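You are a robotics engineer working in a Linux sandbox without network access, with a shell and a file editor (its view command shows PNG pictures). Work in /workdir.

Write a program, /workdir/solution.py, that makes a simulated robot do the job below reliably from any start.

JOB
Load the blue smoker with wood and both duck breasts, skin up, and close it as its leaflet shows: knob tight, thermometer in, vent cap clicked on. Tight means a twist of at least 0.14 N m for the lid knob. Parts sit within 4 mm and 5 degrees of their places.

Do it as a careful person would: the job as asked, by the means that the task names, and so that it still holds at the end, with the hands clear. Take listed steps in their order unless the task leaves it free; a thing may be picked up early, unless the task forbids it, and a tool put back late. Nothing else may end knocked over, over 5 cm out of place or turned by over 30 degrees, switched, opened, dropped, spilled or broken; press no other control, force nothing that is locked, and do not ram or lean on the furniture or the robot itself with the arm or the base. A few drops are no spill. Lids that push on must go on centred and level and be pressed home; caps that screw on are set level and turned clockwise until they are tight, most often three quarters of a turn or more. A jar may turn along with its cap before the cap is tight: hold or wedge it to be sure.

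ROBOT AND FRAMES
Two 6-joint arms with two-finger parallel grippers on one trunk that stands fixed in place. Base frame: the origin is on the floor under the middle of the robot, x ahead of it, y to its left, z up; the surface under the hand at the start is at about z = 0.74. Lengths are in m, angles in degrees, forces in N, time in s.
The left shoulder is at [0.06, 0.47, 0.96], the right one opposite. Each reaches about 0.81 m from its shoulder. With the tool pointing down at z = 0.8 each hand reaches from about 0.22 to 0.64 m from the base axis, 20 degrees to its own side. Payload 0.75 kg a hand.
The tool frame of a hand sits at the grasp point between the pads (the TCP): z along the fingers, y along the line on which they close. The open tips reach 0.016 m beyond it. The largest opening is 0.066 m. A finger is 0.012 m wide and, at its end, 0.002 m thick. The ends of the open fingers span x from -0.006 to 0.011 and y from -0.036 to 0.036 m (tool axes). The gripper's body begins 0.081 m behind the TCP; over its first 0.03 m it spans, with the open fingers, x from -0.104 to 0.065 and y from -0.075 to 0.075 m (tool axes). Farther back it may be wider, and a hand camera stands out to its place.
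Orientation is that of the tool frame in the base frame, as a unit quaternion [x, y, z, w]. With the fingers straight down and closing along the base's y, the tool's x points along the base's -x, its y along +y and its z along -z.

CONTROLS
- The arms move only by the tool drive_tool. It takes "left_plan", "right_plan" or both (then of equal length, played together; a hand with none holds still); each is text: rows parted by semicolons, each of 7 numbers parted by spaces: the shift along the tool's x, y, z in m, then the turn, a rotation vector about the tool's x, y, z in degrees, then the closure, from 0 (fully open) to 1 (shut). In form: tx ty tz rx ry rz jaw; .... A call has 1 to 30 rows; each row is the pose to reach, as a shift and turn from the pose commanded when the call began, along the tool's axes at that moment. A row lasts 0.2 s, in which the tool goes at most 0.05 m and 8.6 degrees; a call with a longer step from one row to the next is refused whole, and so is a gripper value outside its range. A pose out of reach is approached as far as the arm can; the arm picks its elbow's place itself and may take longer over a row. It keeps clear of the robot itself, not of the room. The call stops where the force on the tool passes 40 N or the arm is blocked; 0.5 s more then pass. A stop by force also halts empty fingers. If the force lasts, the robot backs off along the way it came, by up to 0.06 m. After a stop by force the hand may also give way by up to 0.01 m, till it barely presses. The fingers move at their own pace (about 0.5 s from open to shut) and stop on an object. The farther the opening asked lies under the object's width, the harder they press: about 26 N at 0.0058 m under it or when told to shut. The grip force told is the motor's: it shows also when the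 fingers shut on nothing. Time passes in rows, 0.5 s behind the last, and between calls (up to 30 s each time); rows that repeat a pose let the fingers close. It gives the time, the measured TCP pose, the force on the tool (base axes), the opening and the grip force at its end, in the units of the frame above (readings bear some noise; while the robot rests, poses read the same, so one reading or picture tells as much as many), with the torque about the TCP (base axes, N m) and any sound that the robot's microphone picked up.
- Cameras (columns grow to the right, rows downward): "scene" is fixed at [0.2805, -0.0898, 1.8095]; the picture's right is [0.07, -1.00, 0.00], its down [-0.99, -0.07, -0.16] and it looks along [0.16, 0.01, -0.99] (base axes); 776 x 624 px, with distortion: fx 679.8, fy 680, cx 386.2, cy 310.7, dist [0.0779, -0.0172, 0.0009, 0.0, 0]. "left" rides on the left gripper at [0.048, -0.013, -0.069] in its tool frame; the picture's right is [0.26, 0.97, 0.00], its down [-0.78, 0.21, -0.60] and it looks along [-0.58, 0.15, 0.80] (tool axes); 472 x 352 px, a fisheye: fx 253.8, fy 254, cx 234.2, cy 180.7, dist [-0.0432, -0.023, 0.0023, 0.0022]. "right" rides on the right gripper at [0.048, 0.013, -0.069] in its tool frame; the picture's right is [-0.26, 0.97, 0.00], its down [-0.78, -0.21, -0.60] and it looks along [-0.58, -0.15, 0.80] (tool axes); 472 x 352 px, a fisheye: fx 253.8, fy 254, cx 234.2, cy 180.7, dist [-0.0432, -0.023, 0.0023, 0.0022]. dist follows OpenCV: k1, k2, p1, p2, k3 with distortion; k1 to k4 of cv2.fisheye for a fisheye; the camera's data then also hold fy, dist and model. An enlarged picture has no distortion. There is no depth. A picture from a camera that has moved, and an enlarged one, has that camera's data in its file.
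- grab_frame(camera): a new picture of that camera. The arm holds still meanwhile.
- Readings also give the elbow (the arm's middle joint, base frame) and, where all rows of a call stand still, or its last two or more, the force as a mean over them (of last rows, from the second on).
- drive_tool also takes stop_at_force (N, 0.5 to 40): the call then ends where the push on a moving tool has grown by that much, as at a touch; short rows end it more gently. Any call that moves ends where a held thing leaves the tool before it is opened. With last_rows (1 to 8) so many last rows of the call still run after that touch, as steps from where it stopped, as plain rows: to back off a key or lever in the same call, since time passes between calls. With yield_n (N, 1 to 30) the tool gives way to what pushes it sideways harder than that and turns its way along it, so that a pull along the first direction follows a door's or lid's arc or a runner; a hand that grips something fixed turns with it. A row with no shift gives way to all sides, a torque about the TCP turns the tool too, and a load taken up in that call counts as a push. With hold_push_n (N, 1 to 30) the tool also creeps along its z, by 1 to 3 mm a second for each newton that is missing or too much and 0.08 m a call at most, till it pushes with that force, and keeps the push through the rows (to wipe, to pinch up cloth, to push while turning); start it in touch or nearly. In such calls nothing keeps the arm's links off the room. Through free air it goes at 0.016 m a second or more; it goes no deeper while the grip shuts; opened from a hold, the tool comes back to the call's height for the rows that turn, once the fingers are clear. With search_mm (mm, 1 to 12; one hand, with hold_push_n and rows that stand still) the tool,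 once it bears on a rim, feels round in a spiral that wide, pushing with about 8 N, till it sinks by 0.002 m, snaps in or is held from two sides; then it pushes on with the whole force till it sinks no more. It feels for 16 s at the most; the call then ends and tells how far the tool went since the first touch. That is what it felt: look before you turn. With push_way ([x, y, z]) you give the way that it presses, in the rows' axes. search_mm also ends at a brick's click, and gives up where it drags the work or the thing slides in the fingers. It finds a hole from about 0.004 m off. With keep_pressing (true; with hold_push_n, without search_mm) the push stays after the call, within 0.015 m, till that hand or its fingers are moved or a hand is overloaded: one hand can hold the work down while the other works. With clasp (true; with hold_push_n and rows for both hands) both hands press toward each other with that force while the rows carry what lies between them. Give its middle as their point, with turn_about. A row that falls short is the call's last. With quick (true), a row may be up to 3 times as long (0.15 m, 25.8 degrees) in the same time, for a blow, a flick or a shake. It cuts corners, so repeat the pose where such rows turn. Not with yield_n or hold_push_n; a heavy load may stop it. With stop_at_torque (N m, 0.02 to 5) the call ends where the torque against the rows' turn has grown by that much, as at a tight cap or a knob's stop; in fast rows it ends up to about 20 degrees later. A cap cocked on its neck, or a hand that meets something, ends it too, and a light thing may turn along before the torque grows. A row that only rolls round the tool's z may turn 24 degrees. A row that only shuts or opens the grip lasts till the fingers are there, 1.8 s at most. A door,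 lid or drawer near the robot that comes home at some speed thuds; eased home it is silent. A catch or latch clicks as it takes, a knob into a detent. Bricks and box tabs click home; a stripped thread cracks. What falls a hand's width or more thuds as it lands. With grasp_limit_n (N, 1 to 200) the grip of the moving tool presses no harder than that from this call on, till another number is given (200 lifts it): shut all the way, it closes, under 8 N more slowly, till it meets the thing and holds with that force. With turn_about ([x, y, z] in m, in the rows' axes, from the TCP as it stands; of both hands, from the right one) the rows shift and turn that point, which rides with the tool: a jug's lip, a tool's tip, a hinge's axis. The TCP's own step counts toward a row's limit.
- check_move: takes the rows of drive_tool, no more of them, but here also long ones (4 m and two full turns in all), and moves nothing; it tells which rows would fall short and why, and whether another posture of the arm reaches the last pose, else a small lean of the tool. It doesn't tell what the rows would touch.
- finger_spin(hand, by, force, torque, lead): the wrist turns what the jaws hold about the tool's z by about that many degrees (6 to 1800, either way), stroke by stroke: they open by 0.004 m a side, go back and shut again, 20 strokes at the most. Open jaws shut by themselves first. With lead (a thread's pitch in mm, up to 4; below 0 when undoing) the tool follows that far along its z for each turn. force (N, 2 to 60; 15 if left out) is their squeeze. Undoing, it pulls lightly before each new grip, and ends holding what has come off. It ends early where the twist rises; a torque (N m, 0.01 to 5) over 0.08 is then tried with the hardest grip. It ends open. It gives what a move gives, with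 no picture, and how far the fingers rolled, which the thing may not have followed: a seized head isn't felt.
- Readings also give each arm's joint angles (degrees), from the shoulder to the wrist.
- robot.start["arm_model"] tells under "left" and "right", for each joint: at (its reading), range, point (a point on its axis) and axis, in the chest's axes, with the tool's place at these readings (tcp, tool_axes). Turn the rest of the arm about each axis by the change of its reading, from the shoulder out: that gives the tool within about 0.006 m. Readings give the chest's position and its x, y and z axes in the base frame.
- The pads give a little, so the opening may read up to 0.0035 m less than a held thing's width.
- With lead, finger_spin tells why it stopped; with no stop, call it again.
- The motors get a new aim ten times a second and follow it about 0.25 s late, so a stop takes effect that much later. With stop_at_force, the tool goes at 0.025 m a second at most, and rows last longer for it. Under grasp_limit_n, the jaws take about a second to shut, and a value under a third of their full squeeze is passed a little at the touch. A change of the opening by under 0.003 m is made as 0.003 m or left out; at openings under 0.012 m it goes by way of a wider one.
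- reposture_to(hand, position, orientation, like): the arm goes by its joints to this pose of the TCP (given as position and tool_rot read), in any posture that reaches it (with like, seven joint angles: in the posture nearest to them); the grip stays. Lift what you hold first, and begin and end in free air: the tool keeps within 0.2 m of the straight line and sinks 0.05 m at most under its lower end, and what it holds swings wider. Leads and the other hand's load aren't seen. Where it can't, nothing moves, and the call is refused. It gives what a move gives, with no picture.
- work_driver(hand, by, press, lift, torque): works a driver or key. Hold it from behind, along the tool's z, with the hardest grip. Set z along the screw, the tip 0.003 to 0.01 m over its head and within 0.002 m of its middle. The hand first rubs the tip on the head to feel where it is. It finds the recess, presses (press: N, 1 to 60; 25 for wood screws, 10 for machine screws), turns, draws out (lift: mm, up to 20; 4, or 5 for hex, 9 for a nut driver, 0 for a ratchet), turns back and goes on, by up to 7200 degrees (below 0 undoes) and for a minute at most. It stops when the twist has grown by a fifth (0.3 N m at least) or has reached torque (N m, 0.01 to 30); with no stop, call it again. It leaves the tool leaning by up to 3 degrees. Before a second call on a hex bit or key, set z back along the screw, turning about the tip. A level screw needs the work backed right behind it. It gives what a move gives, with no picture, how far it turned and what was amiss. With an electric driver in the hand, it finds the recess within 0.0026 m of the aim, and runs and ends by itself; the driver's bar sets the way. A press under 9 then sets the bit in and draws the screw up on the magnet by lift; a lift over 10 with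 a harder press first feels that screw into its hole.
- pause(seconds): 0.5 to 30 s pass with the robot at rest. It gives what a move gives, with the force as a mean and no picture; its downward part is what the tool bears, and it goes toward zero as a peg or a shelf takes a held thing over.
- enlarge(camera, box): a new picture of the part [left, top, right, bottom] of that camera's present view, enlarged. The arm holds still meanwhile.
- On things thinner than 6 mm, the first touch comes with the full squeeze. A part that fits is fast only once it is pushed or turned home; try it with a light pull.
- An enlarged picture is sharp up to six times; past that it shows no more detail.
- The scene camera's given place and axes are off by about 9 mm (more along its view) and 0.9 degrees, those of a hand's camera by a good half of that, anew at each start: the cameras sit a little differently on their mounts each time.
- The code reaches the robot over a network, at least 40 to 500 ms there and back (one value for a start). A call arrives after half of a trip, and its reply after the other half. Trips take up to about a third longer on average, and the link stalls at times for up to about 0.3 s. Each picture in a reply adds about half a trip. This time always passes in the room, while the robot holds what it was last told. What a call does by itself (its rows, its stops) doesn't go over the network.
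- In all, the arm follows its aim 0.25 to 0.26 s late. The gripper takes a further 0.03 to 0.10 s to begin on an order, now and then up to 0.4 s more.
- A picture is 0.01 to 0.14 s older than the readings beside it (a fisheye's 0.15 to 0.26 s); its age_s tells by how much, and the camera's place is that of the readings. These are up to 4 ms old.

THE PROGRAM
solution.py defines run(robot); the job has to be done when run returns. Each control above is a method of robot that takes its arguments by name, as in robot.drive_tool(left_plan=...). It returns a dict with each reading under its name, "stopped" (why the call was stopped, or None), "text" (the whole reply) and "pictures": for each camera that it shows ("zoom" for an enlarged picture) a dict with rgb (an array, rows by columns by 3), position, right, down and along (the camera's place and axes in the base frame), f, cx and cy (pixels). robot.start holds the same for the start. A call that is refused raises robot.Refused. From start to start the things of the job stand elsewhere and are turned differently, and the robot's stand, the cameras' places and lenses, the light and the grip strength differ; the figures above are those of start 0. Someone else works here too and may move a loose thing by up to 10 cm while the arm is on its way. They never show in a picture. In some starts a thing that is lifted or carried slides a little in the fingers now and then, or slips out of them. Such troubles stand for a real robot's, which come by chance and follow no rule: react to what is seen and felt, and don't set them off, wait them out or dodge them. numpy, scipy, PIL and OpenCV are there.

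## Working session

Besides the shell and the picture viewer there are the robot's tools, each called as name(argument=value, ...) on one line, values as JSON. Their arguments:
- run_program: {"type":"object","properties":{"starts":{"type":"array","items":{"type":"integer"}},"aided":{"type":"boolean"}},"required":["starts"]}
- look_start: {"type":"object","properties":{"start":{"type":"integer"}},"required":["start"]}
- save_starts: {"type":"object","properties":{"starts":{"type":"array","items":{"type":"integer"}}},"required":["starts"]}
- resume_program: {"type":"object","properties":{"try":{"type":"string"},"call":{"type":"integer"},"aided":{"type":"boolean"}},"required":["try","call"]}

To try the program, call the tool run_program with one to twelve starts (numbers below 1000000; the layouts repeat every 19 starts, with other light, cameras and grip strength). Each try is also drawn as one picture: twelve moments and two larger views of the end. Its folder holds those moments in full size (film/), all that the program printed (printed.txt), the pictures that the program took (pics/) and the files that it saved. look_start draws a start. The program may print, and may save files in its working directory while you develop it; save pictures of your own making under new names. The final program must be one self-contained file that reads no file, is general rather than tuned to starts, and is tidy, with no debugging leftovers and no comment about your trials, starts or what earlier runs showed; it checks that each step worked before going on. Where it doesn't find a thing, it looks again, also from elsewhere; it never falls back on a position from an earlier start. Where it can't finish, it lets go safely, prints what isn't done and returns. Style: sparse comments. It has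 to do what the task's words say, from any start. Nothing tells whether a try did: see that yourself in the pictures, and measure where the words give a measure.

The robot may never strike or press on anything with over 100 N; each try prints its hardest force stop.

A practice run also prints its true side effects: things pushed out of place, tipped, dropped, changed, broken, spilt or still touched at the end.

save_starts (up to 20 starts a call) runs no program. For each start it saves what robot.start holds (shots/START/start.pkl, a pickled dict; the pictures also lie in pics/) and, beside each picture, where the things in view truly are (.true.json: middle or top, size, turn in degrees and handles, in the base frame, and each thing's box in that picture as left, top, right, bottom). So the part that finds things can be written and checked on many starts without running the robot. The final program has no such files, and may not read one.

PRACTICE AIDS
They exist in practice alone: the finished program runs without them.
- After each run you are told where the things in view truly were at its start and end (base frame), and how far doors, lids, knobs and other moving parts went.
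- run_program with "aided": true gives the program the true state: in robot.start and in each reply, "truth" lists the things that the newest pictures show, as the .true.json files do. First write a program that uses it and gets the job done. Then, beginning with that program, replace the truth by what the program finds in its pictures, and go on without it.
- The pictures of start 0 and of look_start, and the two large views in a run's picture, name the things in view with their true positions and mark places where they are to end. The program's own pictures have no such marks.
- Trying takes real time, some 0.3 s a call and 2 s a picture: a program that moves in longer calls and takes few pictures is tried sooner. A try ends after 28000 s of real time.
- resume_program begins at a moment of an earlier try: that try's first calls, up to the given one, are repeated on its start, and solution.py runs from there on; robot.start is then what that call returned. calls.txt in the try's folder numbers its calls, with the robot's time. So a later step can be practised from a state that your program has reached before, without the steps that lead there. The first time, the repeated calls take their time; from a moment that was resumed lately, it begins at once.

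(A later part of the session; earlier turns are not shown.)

```bash
cd /workdir && ls -la . src dev runs && wc -l src/*.py
```

```text
.:
total 120
drwxr-xr-x  8 agent agent  4096 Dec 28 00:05 .
drwxr-xr-x 22 root  root   4096 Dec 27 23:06 ..
drwxr-xr-x  2 agent agent  4096 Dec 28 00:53 dev
drwxr-xr-x  2 agent agent  4096 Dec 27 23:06 pics
drwxr-xr-x 21 agent agent  4096 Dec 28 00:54 runs
drwxr-xr-x 61 agent agent  4096 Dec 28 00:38 shots
-rw-r--r--  1 agent agent 77901 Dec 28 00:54 solution.py
drwxr-xr-x  2 agent agent  4096 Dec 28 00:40 src
drwxr-xr-x  3 agent agent  4096 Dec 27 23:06 start0

dev:
total 10276
drwxr-xr-x 2 agent agent    4096 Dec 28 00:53 .
drwxr-xr-x 8 agent agent    4096 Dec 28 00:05 ..
-rw-r--r-- 1 agent agent     606 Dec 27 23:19 a1.py
-rw-r--r-- 1 agent agent    1515 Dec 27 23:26 a2.py
-rw-r--r-- 1 agent agent     783 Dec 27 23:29 a3.py
-rw-r--r-- 1 agent agent    1752 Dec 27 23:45 a4.py
-rw-r--r-- 1 agent agent    2436 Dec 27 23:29 arm0.py
-rw-r--r-- 1 agent agent    3388 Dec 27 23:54 arm1.py
-rw-r--r-- 1 agent agent    1141 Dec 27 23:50 b1.py
-rw-r--r-- 1 agent agent     525 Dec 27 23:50 b2.py
-rw-r--r-- 1 agent agent     462 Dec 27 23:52 b3.py
-rw-r--r-- 1 agent agent    1065 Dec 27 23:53 b4.py
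-rw-r--r-- 1 agent agent     313 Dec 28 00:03 b5.py
-rw-r--r-- 1 agent agent    1301 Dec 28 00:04 b6.py
-rw-r--r-- 1 agent agent    4059 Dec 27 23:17 base.py
-rwxr-xr-x 1 agent agent     325 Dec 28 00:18 build.sh
-rw-r--r-- 1 agent agent     478 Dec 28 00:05 c1.py
-rw-r--r-- 1 agent agent    2637 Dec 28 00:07 c2.py
-rw-r--r-- 1 agent agent    1090 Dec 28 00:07 c3.py
-rw-r--r-- 1 agent agent  165543 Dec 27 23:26 cal0.pkl
-rw-r--r-- 1 agent agent   34164 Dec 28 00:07 cal_3.pkl
-rw-r--r-- 1 agent agent   34602 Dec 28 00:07 cal_8.pkl
-rw-r--r-- 1 agent agent    4665 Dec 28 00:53 devpre.py
-rw-r--r-- 1 agent agent    3136 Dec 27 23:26 dims.py
-rw-r--r-- 1 agent agent    1468 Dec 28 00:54 dry.py
-rw-r--r-- 1 agent agent     906 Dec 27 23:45 f1.py
-rw-r--r-- 1 agent agent    2901 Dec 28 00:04 f2.py
-rw-r--r-- 1 agent agent     906 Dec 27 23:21 g1.py
-rw-r--r-- 1 agent agent    1021 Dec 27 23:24 g2.py
-rw-r--r-- 1 agent agent    1513 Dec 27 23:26 g3.py
-rw-r--r-- 1 agent agent    1897 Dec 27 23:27 g4.py
-rw-r--r-- 1 agent agent    5598 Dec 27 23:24 geo.py
-rw-r--r-- 1 agent agent    1705 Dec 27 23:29 kin0.py
-rw-r--r-- 1 agent agent    1061 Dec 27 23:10 lay.py
-rw-r--r-- 1 agent agent    3547 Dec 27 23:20 leaf.py
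-rw-r--r-- 1 agent agent    2501 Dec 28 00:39 lib.py
-rw-r--r-- 1 agent agent 2507830 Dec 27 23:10 m0.png
-rw-r--r-- 1 agent agent 2351097 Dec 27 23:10 m1.png
-rw-r--r-- 1 agent agent 2397766 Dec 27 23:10 m2.png
-rw-r--r-- 1 agent agent  409848 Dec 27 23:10 m3.png
-rw-r--r-- 1 agent agent     583 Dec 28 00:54 main_a.py
-rwxr-xr-x 1 agent agent     100 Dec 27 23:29 mk.sh
-rw-r--r-- 1 agent agent     672 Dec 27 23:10 mont.py
-rw-r--r-- 1 agent agent    1358 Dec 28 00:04 mount.pkl
-rw-r--r-- 1 agent agent    1032 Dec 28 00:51 o1.txt
-rw-r--r-- 1 agent agent     979 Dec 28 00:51 o2.txt
-rw-r--r-- 1 agent agent     440 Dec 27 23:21 panT.pkl
-rw-r--r-- 1 agent agent     742 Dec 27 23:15 sheet.py
-rw-r--r-- 1 agent agent     610 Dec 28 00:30 sv.py
-rw-r--r-- 1 agent agent     354 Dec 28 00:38 t1.py
-rw-r--r-- 1 agent agent    1688 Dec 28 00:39 t2.py
-rw-r--r-- 1 agent agent    1733 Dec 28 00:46 t3.py
-rw-r--r-- 1 agent agent     968 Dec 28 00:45 t4.py
-rw-r--r-- 1 agent agent     825 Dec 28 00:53 t5.py
-rw-r--r-- 1 agent agent 1002931 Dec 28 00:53 v.png
-rw-r--r-- 1 agent agent 1370317 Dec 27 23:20 v1.png
-rw-r--r-- 1 agent agent    6418 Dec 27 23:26 vis0.py
-rw-r--r-- 1 agent agent    2092 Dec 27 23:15 x0.py
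-rw-r--r-- 1 agent agent    1193 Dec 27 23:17 x1.py
-rw-r--r-- 1 agent agent     849 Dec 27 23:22 x2.py
-rw-r--r-- 1 agent agent    1354 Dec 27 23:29 x3.py
-rw-r--r-- 1 agent agent    1437 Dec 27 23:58 x4.py

runs:
total 84
drwxr-xr-x 21 agent agent 4096 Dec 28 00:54 .
drwxr-xr-x  8 agent agent 4096 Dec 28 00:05 ..
drwxr-xr-x  4 agent agent 4096 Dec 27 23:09 002_start0
drwxr-xr-x  3 agent agent 4096 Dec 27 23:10 003_start2
drwxr-xr-x  3 agent agent 4096 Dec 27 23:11 004_start4
drwxr-xr-x  4 agent agent 4096 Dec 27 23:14 005_start15
drwxr-xr-x  4 agent agent 4096 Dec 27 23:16 006_start15
drwxr-xr-x  4 agent agent 4096 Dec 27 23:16 006_start3
drwxr-xr-x  4 agent agent 4096 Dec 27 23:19 007_start3
drwxr-xr-x  4 agent agent 4096 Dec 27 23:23 008_start2
drwxr-xr-x  4 agent agent 4096 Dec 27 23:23 008_start4
drwxr-xr-x  4 agent agent 4096 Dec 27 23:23 008_start6
drwxr-xr-x  4 agent agent 4096 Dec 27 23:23 008_start9
drwxr-xr-x  4 agent agent 4096 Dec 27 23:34 009_start3
drwxr-xr-x  4 agent agent 4096 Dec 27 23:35 009_start8
drwxr-xr-x  4 agent agent 4096 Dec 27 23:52 010_start6
drwxr-xr-x  4 agent agent 4096 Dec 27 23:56 011_start6
drwxr-xr-x  4 agent agent 4096 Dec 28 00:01 012_start16
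drwxr-xr-x  4 agent agent 4096 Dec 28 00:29 013_start0
drwxr-xr-x  4 agent agent 4096 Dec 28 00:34 014_start3
drwxr-xr-x  4 agent agent 4096 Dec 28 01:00 017_start3

src:
total 104
drwxr-xr-x 2 agent agent  4096 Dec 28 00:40 .
drwxr-xr-x 8 agent agent  4096 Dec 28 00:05 ..
-rw-r--r-- 1 agent agent  4655 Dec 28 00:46 a_geometry.py
-rw-r--r-- 1 agent agent  6658 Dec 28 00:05 b_camera.py
-rw-r--r-- 1 agent agent  9674 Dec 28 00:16 c_models.py
-rw-r--r-- 1 agent agent  4618 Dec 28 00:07 d_belief.py
-rw-r--r-- 1 agent agent  8949 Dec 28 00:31 e_arm.py
-rw-r--r-- 1 agent agent  8449 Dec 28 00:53 f_world.py
-rw-r--r-- 1 agent agent 11804 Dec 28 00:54 g_survey.py
-rw-r--r-- 1 agent agent  4831 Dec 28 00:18 h_plan.py
-rw-r--r-- 1 agent agent  5439 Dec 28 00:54 i_hands.py
-rw-r--r-- 1 agent agent  7576 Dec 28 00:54 k_job.py
  155 src/a_geometry.py
  119 src/b_camera.py
  185 src/c_models.py
  114 src/d_belief.py
  167 src/e_arm.py
  158 src/f_world.py
  222 src/g_survey.py
  101 src/h_plan.py
  130 src/i_hands.py
  137 src/k_job.py
 1488 total
```

```bash
cd /workdir && cat src/a_geometry.py src/b_camera.py src/c_models.py
```

```text
"""Loads and closes the duck smoker. Lengths are in mm, angles in degrees."""
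import itertools
from functools import lru_cache

import cv2
import numpy as np
from numpy.linalg import inv, norm
from scipy.ndimage import median_filter
from scipy.spatial import ConvexHull
from scipy.spatial.transform import Rotation

EX, EY, EZ = np.eye(3)
TABLE = 740.0
DOWN = np.diag([-1.0, 1.0, -1.0])


class Trouble(Exception):
    """A step did not work out."""


# ---------------------------------------------------------------- geometry

def turn(vector):
    return cv2.Rodrigues(np.radians(np.asarray(vector, float)))[0]


def turn_of(R):
    return np.degrees(Rotation.from_matrix(R[:3, :3]).as_rotvec())


def rx(angle):
    c, s = np.cos(np.radians(angle)), np.sin(np.radians(angle))
    return np.array([[1, 0, 0], [0, c, -s], [0, s, c]])


def ry(angle):
    c, s = np.cos(np.radians(angle)), np.sin(np.radians(angle))
    return np.array([[c, 0, s], [0, 1, 0], [-s, 0, c]])


def rz(angle):
    c, s = np.cos(np.radians(angle)), np.sin(np.radians(angle))
    return np.array([[c, -s, 0], [s, c, 0], [0, 0, 1]])


def wrap(angle, period=360):
    return (angle + period / 2) % period - period / 2


def unit(v):
    return v / (norm(v, axis=-1, keepdims=True) + 1e-12)


def pose(position=(0, 0, 0), R=np.eye(3)):
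    T = np.eye(4)
    T[:3, :3], T[:3, 3] = R, position
    return T


def flat(x, y, yaw, z=TABLE):
    return pose([x, y, z], rz(yaw))


def yaw_of(T):
    return np.degrees(np.arctan2(T[1, 0] - T[0, 1], T[0, 0] + T[1, 1]))


def tilt_of(T):
    return np.degrees(np.arccos(np.clip(T[2, 2], -1, 1)))


def apply(T, points):
    return np.asarray(points, float) @ T[:3, :3].T + T[:3, 3]


def nudge(T, step):
    return pose(T[:3, 3] + step[:3], turn(step[3:]) @ T[:3, :3])


def between(A, B):
    return np.r_[B[:3, 3] - A[:3, 3], turn_of(B[:3, :3] @ A[:3, :3].T)]


def raised(T, height):
    return pose(T[:3, 3] + height * EZ, T[:3, :3])


def at_height(T, z):
    return raised(T, z - T[2, 3])


def creases_of(hull):
    """The ends of a hull's edges, the faces on their two sides and the cosine between these."""
    face, slot = np.nonzero(hull.neighbors > np.arange(len(hull.neighbors))[:, None])
    faces = face, hull.neighbors[face, slot]
    ends = [hull.points[hull.simplices[face, (slot + k) % 3]] for k in (1, 2)]
    return ends, faces, (hull.equations[faces[0], :3] * hull.equations[faces[1], :3]).sum(1)


class Solid:
    """The convex hull of some corners."""

    def __init__(self, corners):
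        self.corners = np.array(corners, float)
        self.hull = ConvexHull(self.corners)
        self.planes = np.unique(self.hull.equations.round(4), axis=0)

    def wire(self):
        ends, _, cosine = creases_of(self.hull)
        return np.vstack([np.linspace(a, b, int(norm(b - a) / 6) + 2) for a, b, c in zip(*ends, cosine) if c < 0.999])

    def gap(self, points):
        return (points @ self.planes[:, :3].T + self.planes[:, 3]).max(-1)

    def crossing(self, eye, points, grow):
        """Where the rays to the points enter (1 is the point itself); inf if they miss."""
        height = self.planes[:, :3] @ eye + self.planes[:, 3] - grow
        rate = (points - eye) @ self.planes[:, :3].T + 1e-9
        t = -height / rate
        enter, leave = np.where(rate < 0, t, 0).max(1), np.where(rate > 0, t, np.inf).min(1)
        return np.where(enter < leave, enter, np.inf)


class Body:
    """A rigid shape made of solids."""

    def __init__(self, solids):
        self.solids = solids
        self.wire = np.unique(np.vstack([solid.wire() for solid in solids]).round(1), axis=0)
        self.low, self.high = self.wire.min(0), self.wire.max(0)
        self.middle, self.radius = (self.low + self.high) / 2, norm(self.high - self.low) / 2

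    def gap_to(self, points, far):
        points = points[((points > self.low - far) & (points < self.high + far)).all(1)]
        return min([far] + [solid.gap(points).min() for solid in self.solids if len(points)])

    def gap(self, T, other, U, far=30):
        """About the distance between this body at T and another at U, up to far."""
        into = inv(U) @ T
        if norm(apply(into, self.middle) - other.middle) > self.radius + other.radius + far:
            return far
        return min(other.gap_to(apply(into, self.wire), far), self.gap_to(apply(inv(into), other.wire), far))


def box(xs, ys, zs):
    return Solid(list(itertools.product(xs, ys, zs)))


def slab(a, b, z0, z1):
    return box((-a, a), (-b, b), (z0, z1))


def drum(r, z0, z1, y=0):
    return Solid([rz(a) @ [r, 0, z] + y * EY for a in range(0, 360, 30) for z in (z0, z1)])


# ---------------------------------------------------------------- pictures

def sample(image, pixels, mode=cv2.INTER_LINEAR):
    pixels = pixels.astype("f4")
    return cv2.remap(image, pixels[..., 0], pixels[..., 1], mode, borderMode=cv2.BORDER_CONSTANT)


class Shot:
    """A picture as brightness, blueness and greenness, with its lens and place."""

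    def __init__(self, data):
        self.lens = data
        u, _, v = np.linalg.svd(np.c_[data["right"], data["down"], data["along"]])
        self.T = pose(np.array(data["position"]) * 1000, u @ v)
        self.size = np.array(data["rgb"].shape[1::-1])
        r, g, b = np.moveaxis(cv2.GaussianBlur(data["rgb"].astype("f4"), (0, 0), 0.7), 2, 0)
        total = r + g + b + 30
        self.tones = np.dstack([np.log(total) / 2, 1.5 * (b - r) / total, (2 * g - r - b) / total])
        self.free = np.pad(np.ones(self.size[::-1] - 6, "u1"), 3)
        self.fisheye = data.get("model") == "fisheye"
        if self.fisheye:
            y, x = np.mgrid[:self.size[1], :self.size[0]]
            self.free[np.hypot(x - data["cx"], y - data["cy"]) > 0.915 * data["f"]] = 0

    def project(self, points):
        lens = self.lens
        x, y, z = np.moveaxis((np.asarray(points, float) - self.T[:3, 3]) @ self.T[:3, :3], -1, 0)
        if self.fisheye:
            r = np.hypot(x, y) + 1e-9
            t, k = np.arctan2(r, z), lens["dist"]
            q = np.minimum(t * t, 2)
            gain = t * (1 + q * (k[0] + q * (k[1] + q * (k[2] + q * k[3])))) / r
            a, b = x * gain, y * gain
        else:
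            a, b = x / np.maximum(z, 1), y / np.maximum(z, 1)
            if "dist" in lens:
                q, k = np.minimum(a * a + b * b, 2), lens["dist"]
                gain = 1 + q * (k[0] + q * (k[1] + q * k[4]))
                a, b = (a * gain + 2 * k[2] * a * b + k[3] * (q + 2 * a * a),
                        b * gain + k[2] * (q + 2 * b * b) + 2 * k[3] * a * b)
        return np.stack([lens["f"] * a + lens["cx"], lens.get("fy", lens["f"]) * b + lens["cy"]], -1)

    def hide(self, T, solid, margin):
        """Masks the pixels that a solid covers, with a margin in mm."""
        corners = apply(T, solid.corners)
        cloud = (corners[:, None] + corners[None]).reshape(-1, 3) / 2
        depth = (cloud - self.T[:3, 3]) @ self.T[:3, 2]
        if (depth > 5).sum() < 3:
            return
        hull = cv2.convexHull(np.clip(self.project(cloud[depth > 5]), -5000, 5000).astype("i4"))
        reach = margin * self.lens["f"] / max(60, norm(corners.mean(0) - self.T[:3, 3]))
        cv2.fillConvexPoly(self.free, hull, 0)
        cv2.polylines(self.free, [hull], True, 0, int(2 * reach) + 1)


def fit_edges(shot, edges_at, T0, spread, rounds=3):
    """Fits a model's edges to a picture, starting from T0 with the covariance spread.

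    Returns the step from T0, its information matrix, and the share and number of edge points matched.
    """
    rng = np.random.default_rng(0)
    root = np.linalg.cholesky(spread + 1e-8 * np.eye(6))
    z, doubt = np.zeros(6), np.eye(6) * 1.5
    for stage in range(rounds + 2):
        T = nudge(T0, root @ z)
        edges = edges_at(T)
        points = apply(T, edges[:, :3])
        u = shot.project(points)
        seen = sample(shot.free, np.r_[u, [[0, 0]]][None], cv2.INTER_NEAREST)[0, :-1] > 0
        if seen.sum() < 8:
            return np.zeros(6), np.zeros((6, 6)), 0.0, 0
        edges, points, u = edges[seen], points[seen], u[seen]
        tangent = unit(shot.project(points + 0.1 * edges[:, 3:6] @ T[:3, :3].T) - u)
        normal = np.c_[-tangent[:, 1], tangent[:, 0]]
        normal *= np.sign(((shot.project(points + 0.1 * edges[:, 6:9] @ T[:3, :3].T) - u) * normal).sum(1))[:, None]
        J = np.stack([((shot.project(apply(nudge(T, d / 100), edges[:, :3])) - u) * normal).sum(1) * 100
                      for d in np.eye(6)], 1)
        A, weight, index = J @ root, edges[:, 12], np.arange(len(u))
        searching = stage < rounds
        pitch = max(0.5, np.sqrt(np.mean(((A @ doubt) * A).sum(1))) / 8) if searching else 0.5
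        half = 28 if searching else 10
        offsets = np.arange(-half - 2, half + 3) * pitch
        lines = u[:, None] + normal[:, None] * offsets[:, None]
        profile = sample(cv2.GaussianBlur(shot.tones, (0, 0), min(pitch, 12)) if pitch > 0.8 else shot.tones, lines)
        slope, cue = profile[:, 4:] - profile[:, :-4], edges[:, None, 9:12]
        free = sample(shot.free, lines, cv2.INTER_NEAREST)
        free, size = free[:, 4:] * free[:, :-4], norm(slope, axis=2)
        response = np.where(cue.any(2), np.maximum((slope * cue).sum(2), 0) + 0.15 * size, size) * free
        if searching:
            score = np.where(free > 0, response / (response + 0.15), 0.15) * weight[:, None]
            score = cv2.GaussianBlur(score.astype("f4"), (7, 1), 1.2, sigmaY=0.01)
            crowd = rng.standard_normal((3000, 6)) @ np.linalg.cholesky(doubt).T
            for _ in range(5):
                bins = np.clip(np.rint(crowd @ A.T / pitch).astype(int) + half, 0, 2 * half)
                merit = score[index, bins].sum(1) / weight.sum() - 0.004 * ((crowd + z) ** 2).sum(1)
                best = crowd[np.argsort(-merit)[:60]]
                scatter = np.linalg.cholesky(np.cov(best.T) * 0.3 + doubt * 1e-5)
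                crowd = np.r_[best, best[rng.integers(0, 60, 900)] + rng.standard_normal((900, 6)) @ scatter.T]
            z = z + best[0]
            doubt = inv(inv(doubt) + A.T @ A / len(A) * 6 / max(2 * pitch, 1.2) ** 2)
            continue
        k = np.clip((response * np.exp(-0.08 * offsets[2:-2] ** 2)).argmax(1), 1, 2 * half - 1)
        for _ in range(2):
            rises = [response[index, k + s] > response[index, k] for s in (1, -1)]
            k = np.clip(k + rises[0] - rises[1], 1, 2 * half - 1)
        left, peak, right = (response[index, k + s] for s in (-1, 0, 1))
        shift = (k - half + np.clip((right - left) / (4 * peak - 2 * left - 2 * right + 1e-6), -1, 1)) * pitch
        trust, step = weight * peak ** 2 / (peak ** 2 + 0.04 ** 2), np.zeros(6)
        slack = max(0.7, 0.25 * shot.lens["f"] / norm(T[:3, 3] - shot.T[:3, 3]))
        for _ in range(8):
            miss = (shift - A @ step) / slack
            w = trust / (1 + miss ** 2) ** 2 / (2 * slack) ** 2
            step = np.linalg.solve(A.T @ (A * w[:, None]) + np.eye(6), A.T @ (w * shift) - z)
        z = z + step
    matched = trust * (abs(miss) < 1.7)
    DBG.append((shot, u + normal * (A @ step)[:, None], matched / weight))  # DEV
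    return root @ z, J.T @ (J * w[:, None]), matched.sum() / weight.sum(), int((matched > weight / 2).sum())


# ---------------------------------------------------------------- shapes of the things
# A thing's frame is at the middle of its foot. An edge row holds a point, its tangent, the way
# inward, the change of tone expected on going inward (or zeros) and a weight.

WOOD, BLUE, STEEL, BLACK = (0, -0.26, 0), (0, 0.44, 0.06), (0, 0, 0), (-0.45, 0, 0)
WHITE, RED, SKIN = (0.15, -0.03, 0), (-0.1, -0.74, -0.5), (0.05, -0.25, -0.05)
ANY, DARKER, LIGHTER = (0, 0, 0), (-1, 0, 0), (1, 0, 0)


def edge_rows(points, tangents, inward, cue, weight):
    parts = (tangents, inward, cue)
    return np.c_[points, np.hstack([np.broadcast_to(p, points.shape) for p in parts]), np.full(len(points), weight)]


def line(a, b, inward, cue=ANY, weight=1.0, count=20):
    return edge_rows(np.linspace(a, b, count), unit(np.subtract(b, a)), inward, cue, weight)


def ring(centre, radius, cue, weight=1.0, count=24):
    out = np.array([rz(a)[:, 0] for a in np.arange(count) * 360 / count])
    return edge_rows(centre + radius * out, np.cross(EZ, out), -out, cue, weight)


def rectangle(a, b, z, cue=ANY, weight=1.0, count=20):
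    sides = ((EX, a, b), (-EX, a, b), (EY, b, a), (-EY, b, a))
    return np.vstack([line(d * far + z * EZ - np.cross(EZ, d) * (half - 5),
                           d * far + z * EZ + np.cross(EZ, d) * (half - 5), -d, cue, weight, count)
                      for d, far, half in sides])


class Outline:
    """The rim, and the sharp edges inside it, of a convex shape as seen from a point."""

    def __init__(self, corners, tone, count, weight=1.0, creases=0.0):
        hull = ConvexHull(corners)
        self.tone, self.count, self.weight, self.creases = tone, count, weight, creases
        self.middle, self.planes = hull.points[hull.vertices].mean(0), hull.equations
        self.ends, self.faces, cosine = creases_of(hull)
        self.sharp = cosine < 0.5

    def edges(self, eye):
        front = self.planes[:, :3] @ eye + self.planes[:, 3] > 0
        one, other = front[self.faces[0]], front[self.faces[1]]
        rim = one != other
        use = rim | (one & other & self.sharp & (self.creases > 0))
        a, b, rim = self.ends[0][use], self.ends[1][use], rim[use]
        if not len(a):
            return np.zeros((0, 13))
        length = norm(unit(a - eye) - unit(b - eye), axis=1)
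        total = np.cumsum(length)
        at = (np.arange(self.count) + 0.5) / self.count * total[-1]
        k = np.searchsorted(total, at)
        points = b[k] + (a[k] - b[k]) * ((total[k] - at) / length[k])[:, None]
        rows = edge_rows(points, unit(b[k] - a[k]), unit(self.middle - points), ANY, self.weight)
        rows[rim[k], 9:12] = np.nan
        rows[~rim[k], 12] *= self.creases
        return rows


def lathe(profile, y=0):
    return np.array([rz(a) @ [r, 0, z] + y * EY for a in range(0, 360, 9) for r, z in profile])


def stack(levels, corner=0.0):
    """Corners of rounded rectangles given as half length, half width and height."""
    return np.array([np.r_[np.sign(rz(a)[:2, 0]) * [x - corner, y - corner], z] + corner * rz(a)[:, 0]
                     for a in np.add.outer([0, 90, 180, 270], [1, 45, 89]).ravel() for x, y, z in levels])


def breast(profile, power=2.6):
    t = np.radians(np.arange(0, 360, 7.5))
    x, y = (np.sign(v) * abs(v) ** (2 / power) for v in (np.cos(t), np.sin(t)))
    return np.vstack([np.c_[x * a, y * b, np.full(len(t), z)] for a, b, z in profile])


class Kind(Body):
    def __init__(self, size, tone, solids, outlines, marks=()):
        super().__init__(solids)
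        self.size, self.tone, self.outlines = np.array(size, float), tone, outlines
        self.marks = np.vstack([np.zeros((0, 13)), *marks])


def grid_wires():
    wires = [Outline(stack([(56, 1, 1.6), (56, 0.1, 0.8), (56, 0.1, 3), (56, 1, 2.4)]) + 12.1 * k * EY, STEEL, 8, 0.3)
             for k in range(-7, 8) if k]
    rod = lathe([(1.6, -1), (1.6, 1)])[::3]
    for half, far, order in ((56, 97, [2, 0, 1]), (90, 62, [0, 2, 1])):
        wires += [Outline((rod * [1, 1, half])[:, order] + np.array([s * far, 1.6, 0])[order], STEEL, 36)
                  for s in (-1, 1)]
    return wires


PAN_WALLS = [part for s in (-1, 1) for part in (box((s * 65, s * 68), (-103, 103), (0, 62)),
                                                box((-68, 68), (s * 100, s * 103), (0, 62)),
                                                box((s * 60, s * 65), (-81, 81), (42, 46.5)))]
COLLAR, GROMMET = -70.1, 83.2
KINDS = {
    "pan": Kind((136, 206, 62), BLUE, PAN_WALLS + [slab(66, 101, 0, 3)],
                [Outline(stack([(66.7, 101.7, 3.5), (68, 103, 61.5)]), BLUE, 120, creases=0.01)],
                [rectangle(64.4, 99.4, 61.7, weight=0.5)]),
    "lid": Kind((136, 206, 52), BLUE,
                [slab(67, 102, 7, 39.5), drum(3, 40, 52), drum(8, 40, 52, COLLAR), drum(8, 40, 48, GROMMET)],
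                [Outline(stack([(68, 103, 7), (68, 103, 38), (66, 101, 40)], 2), BLUE, 120),
                 Outline(lathe([(8, 40), (8, 47), (7, 48)], GROMMET), BLACK, 24),
                 Outline(lathe([(8, 40), (8, 52)], COLLAR), STEEL, 20, 0.6),
                 Outline(lathe([(3, 40), (3, 52)]), STEEL, 12, 0.6)],
                [ring([0, COLLAR, 52], 5.3, DARKER, 0.6, 16)]),
    "guard": Kind((112, 188, 37), STEEL,
                  [slab(55, 93, 0, 26.5), slab(6, 50, 26, 37), box((-56, 56), (91, 94), (26, 30.5)),
                   box((-56, 56), (-94, -91), (26, 30.5))],
                  [Outline(stack([(56, 94, 26), (56, 94, 30.5)]), STEEL, 120),
                   Outline(stack([(6, 50, 26.5), (6, 50, 35), (4, 48, 37)]), STEEL, 40, 0.7)]),
    "grid": Kind((127, 197, 30), STEEL, [slab(62, 97, 0, 1), slab(20, 1.5, 2, 30)],
                 grid_wires() + [Outline(stack([(20, 1.5, 3), (20, 1.5, 30)]), STEEL, 30, 0.7, 1)]),
    "block": Kind((32, 28, 17), WOOD, [slab(16, 14, 0, 17)],
                  [Outline(stack([(15.8, 13.8, 0.3), (15.8, 13.8, 16.7)]), WOOD, 72, creases=1)]),
    "duck": Kind((112, 50, 26), SKIN, [Solid(breast([(55, 24, 0), (55, 24, 14), (35, 13, 25)])[::3])],
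                 [Outline(breast([(53, 22.5, 0), (56, 25, 4), (56, 25, 13), (52, 22, 20), (42, 16, 24), (25, 8, 26)]),
                          SKIN, 80)]),
    "knob": Kind((36, 36, 28), BLACK, [drum(17.5, 14, 27.5), drum(9, 0, 14)],
                 [Outline(lathe([(15, 14), (17.2, 15), (18, 17), (18, 25), (17.2, 27), (15, 28)]), BLACK, 60)]),
    "cap": Kind((24, 24, 17), RED, [drum(12, 0, 17)],
                [Outline(lathe([(12, 0), (12, 15), (11.4, 16.4), (10, 17)]), RED, 50)]),
    "thermometer": Kind((36, 36, 53), STEEL, [drum(18, 40, 52.5), drum(2, 0, 40)],
                        [Outline(lathe([(17, 40), (18, 41), (18, 52), (17, 53)]), STEEL, 50, 0.7)],
                        [ring([0, 0, 53], 16.6, LIGHTER, count=36), ring([0, 0, 53.3], 1.7, DARKER, count=10)]),
    "stand": Kind((80, 44, 40), WOOD, [slab(40, 22, 0, 40)],
                  [Outline(stack([(40, 22, 0), (40, 22, 40)]), WOOD, 110, creases=1)]),
    "board": Kind((280, 66, 8), WHITE, [slab(140, 33, 0, 8)],
                  [Outline(stack([(140, 33, 0.5), (140, 33, 7.5)], 2), WHITE, 140)]),
}

TIP = np.array([2.7, 0, 16])
HAND_BODY = [box((-25, 38), (-75, 75), (-108, -81)), box((-104, -30), (-23, 23), (-140, -92)),
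             box((-30, 32), (-32, 32), (-215, -100)), box((38, 68), (-27, 27), (-92, -65))]
PLATFORM = Body([box((100, 182), (-560, 560), (TABLE, 835))])


def finger_solids(width):
    """The two fingers, each as a blade and a knuckle, in the tool frame."""
    blade = [(-2.1, 0, 16), (7.5, 0, 16), (-2.1, 2.2, 16), (7.5, 2.2, 16),
             (-26, 6, -50), (21, 6, -50), (-26, 30, -50), (21, 30, -50)]
    knuckle = [(x, y, z) for x, z in ((18, -35), (30, -47), (28, -60), (20, -81), (-22, -81), (-27, -50))
               for y in (6, 26 if z > -55 else 38)]
    return [Solid((np.array(part) + width / 2 * EY) * [1, s, 1]) for part in (blade, knuckle) for s in (-1, 1)]


@lru_cache(None)
def hand_body(width):
    return Body(finger_solids(width) + HAND_BODY)


def finger_edges(width):
    rows = []
    for s in (-1, 1):
        y, out = s * (width / 2 + 0.12), s * EY
        inner, outer = np.array([-0.36, s * 0.1, -1]), np.array([0.2, s * 0.43, -1])
        rows += [line([-1, y, 16.1], [5, y, 16.1], out - EZ, DARKER, count=8),
                 line([-2.1, y, 16] + 3 * inner, [-2.1, y, 16] + 50 * inner, out, DARKER, count=24),
                 line([7.5, y + s * 2.15, 16] + 2 * outer, [7.5, y + s * 2.15, 16] + 30 * outer, -EX, DARKER)]
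    return np.vstack(rows)


def visible_edges(kind, T, eye, others):
    """The edges of a thing at T that the eye can see; others lists (kind, pose) of the things around."""
    local = apply(inv(T), eye)
    parts = [outline.edges(local) for outline in kind.outlines]
    tones = np.vstack([np.tile(o.tone, (len(p), 1)) for o, p in zip(kind.outlines, parts)] + [kind.marks[:, :3]])
    rows = np.vstack(parts + [kind.marks])
    behind, nearest = np.tile(np.array(WOOD), (len(rows), 1)), np.full(len(rows), np.inf)
    clear = np.ones(len(rows), bool)
    for other, place in [(kind, T)] + others:
        into = inv(place) @ T
        start, points = apply(into, local), apply(into, rows[:, :3])
        slack = 3 / norm(points - start, axis=1)
        for solid in other.solids:
            t = solid.crossing(start, points, -0.8 if place is T else 0.3)
            clear &= t > 1 - slack
            behind[t < nearest], nearest = other.tone, np.minimum(t, nearest)
    contrast = tones - behind
    rim = np.isnan(rows[:, 9])
    rows[rim, 9:12] = (unit(contrast) * (norm(contrast, axis=1, keepdims=True) > 0.2))[rim]
    return rows[clear]
```

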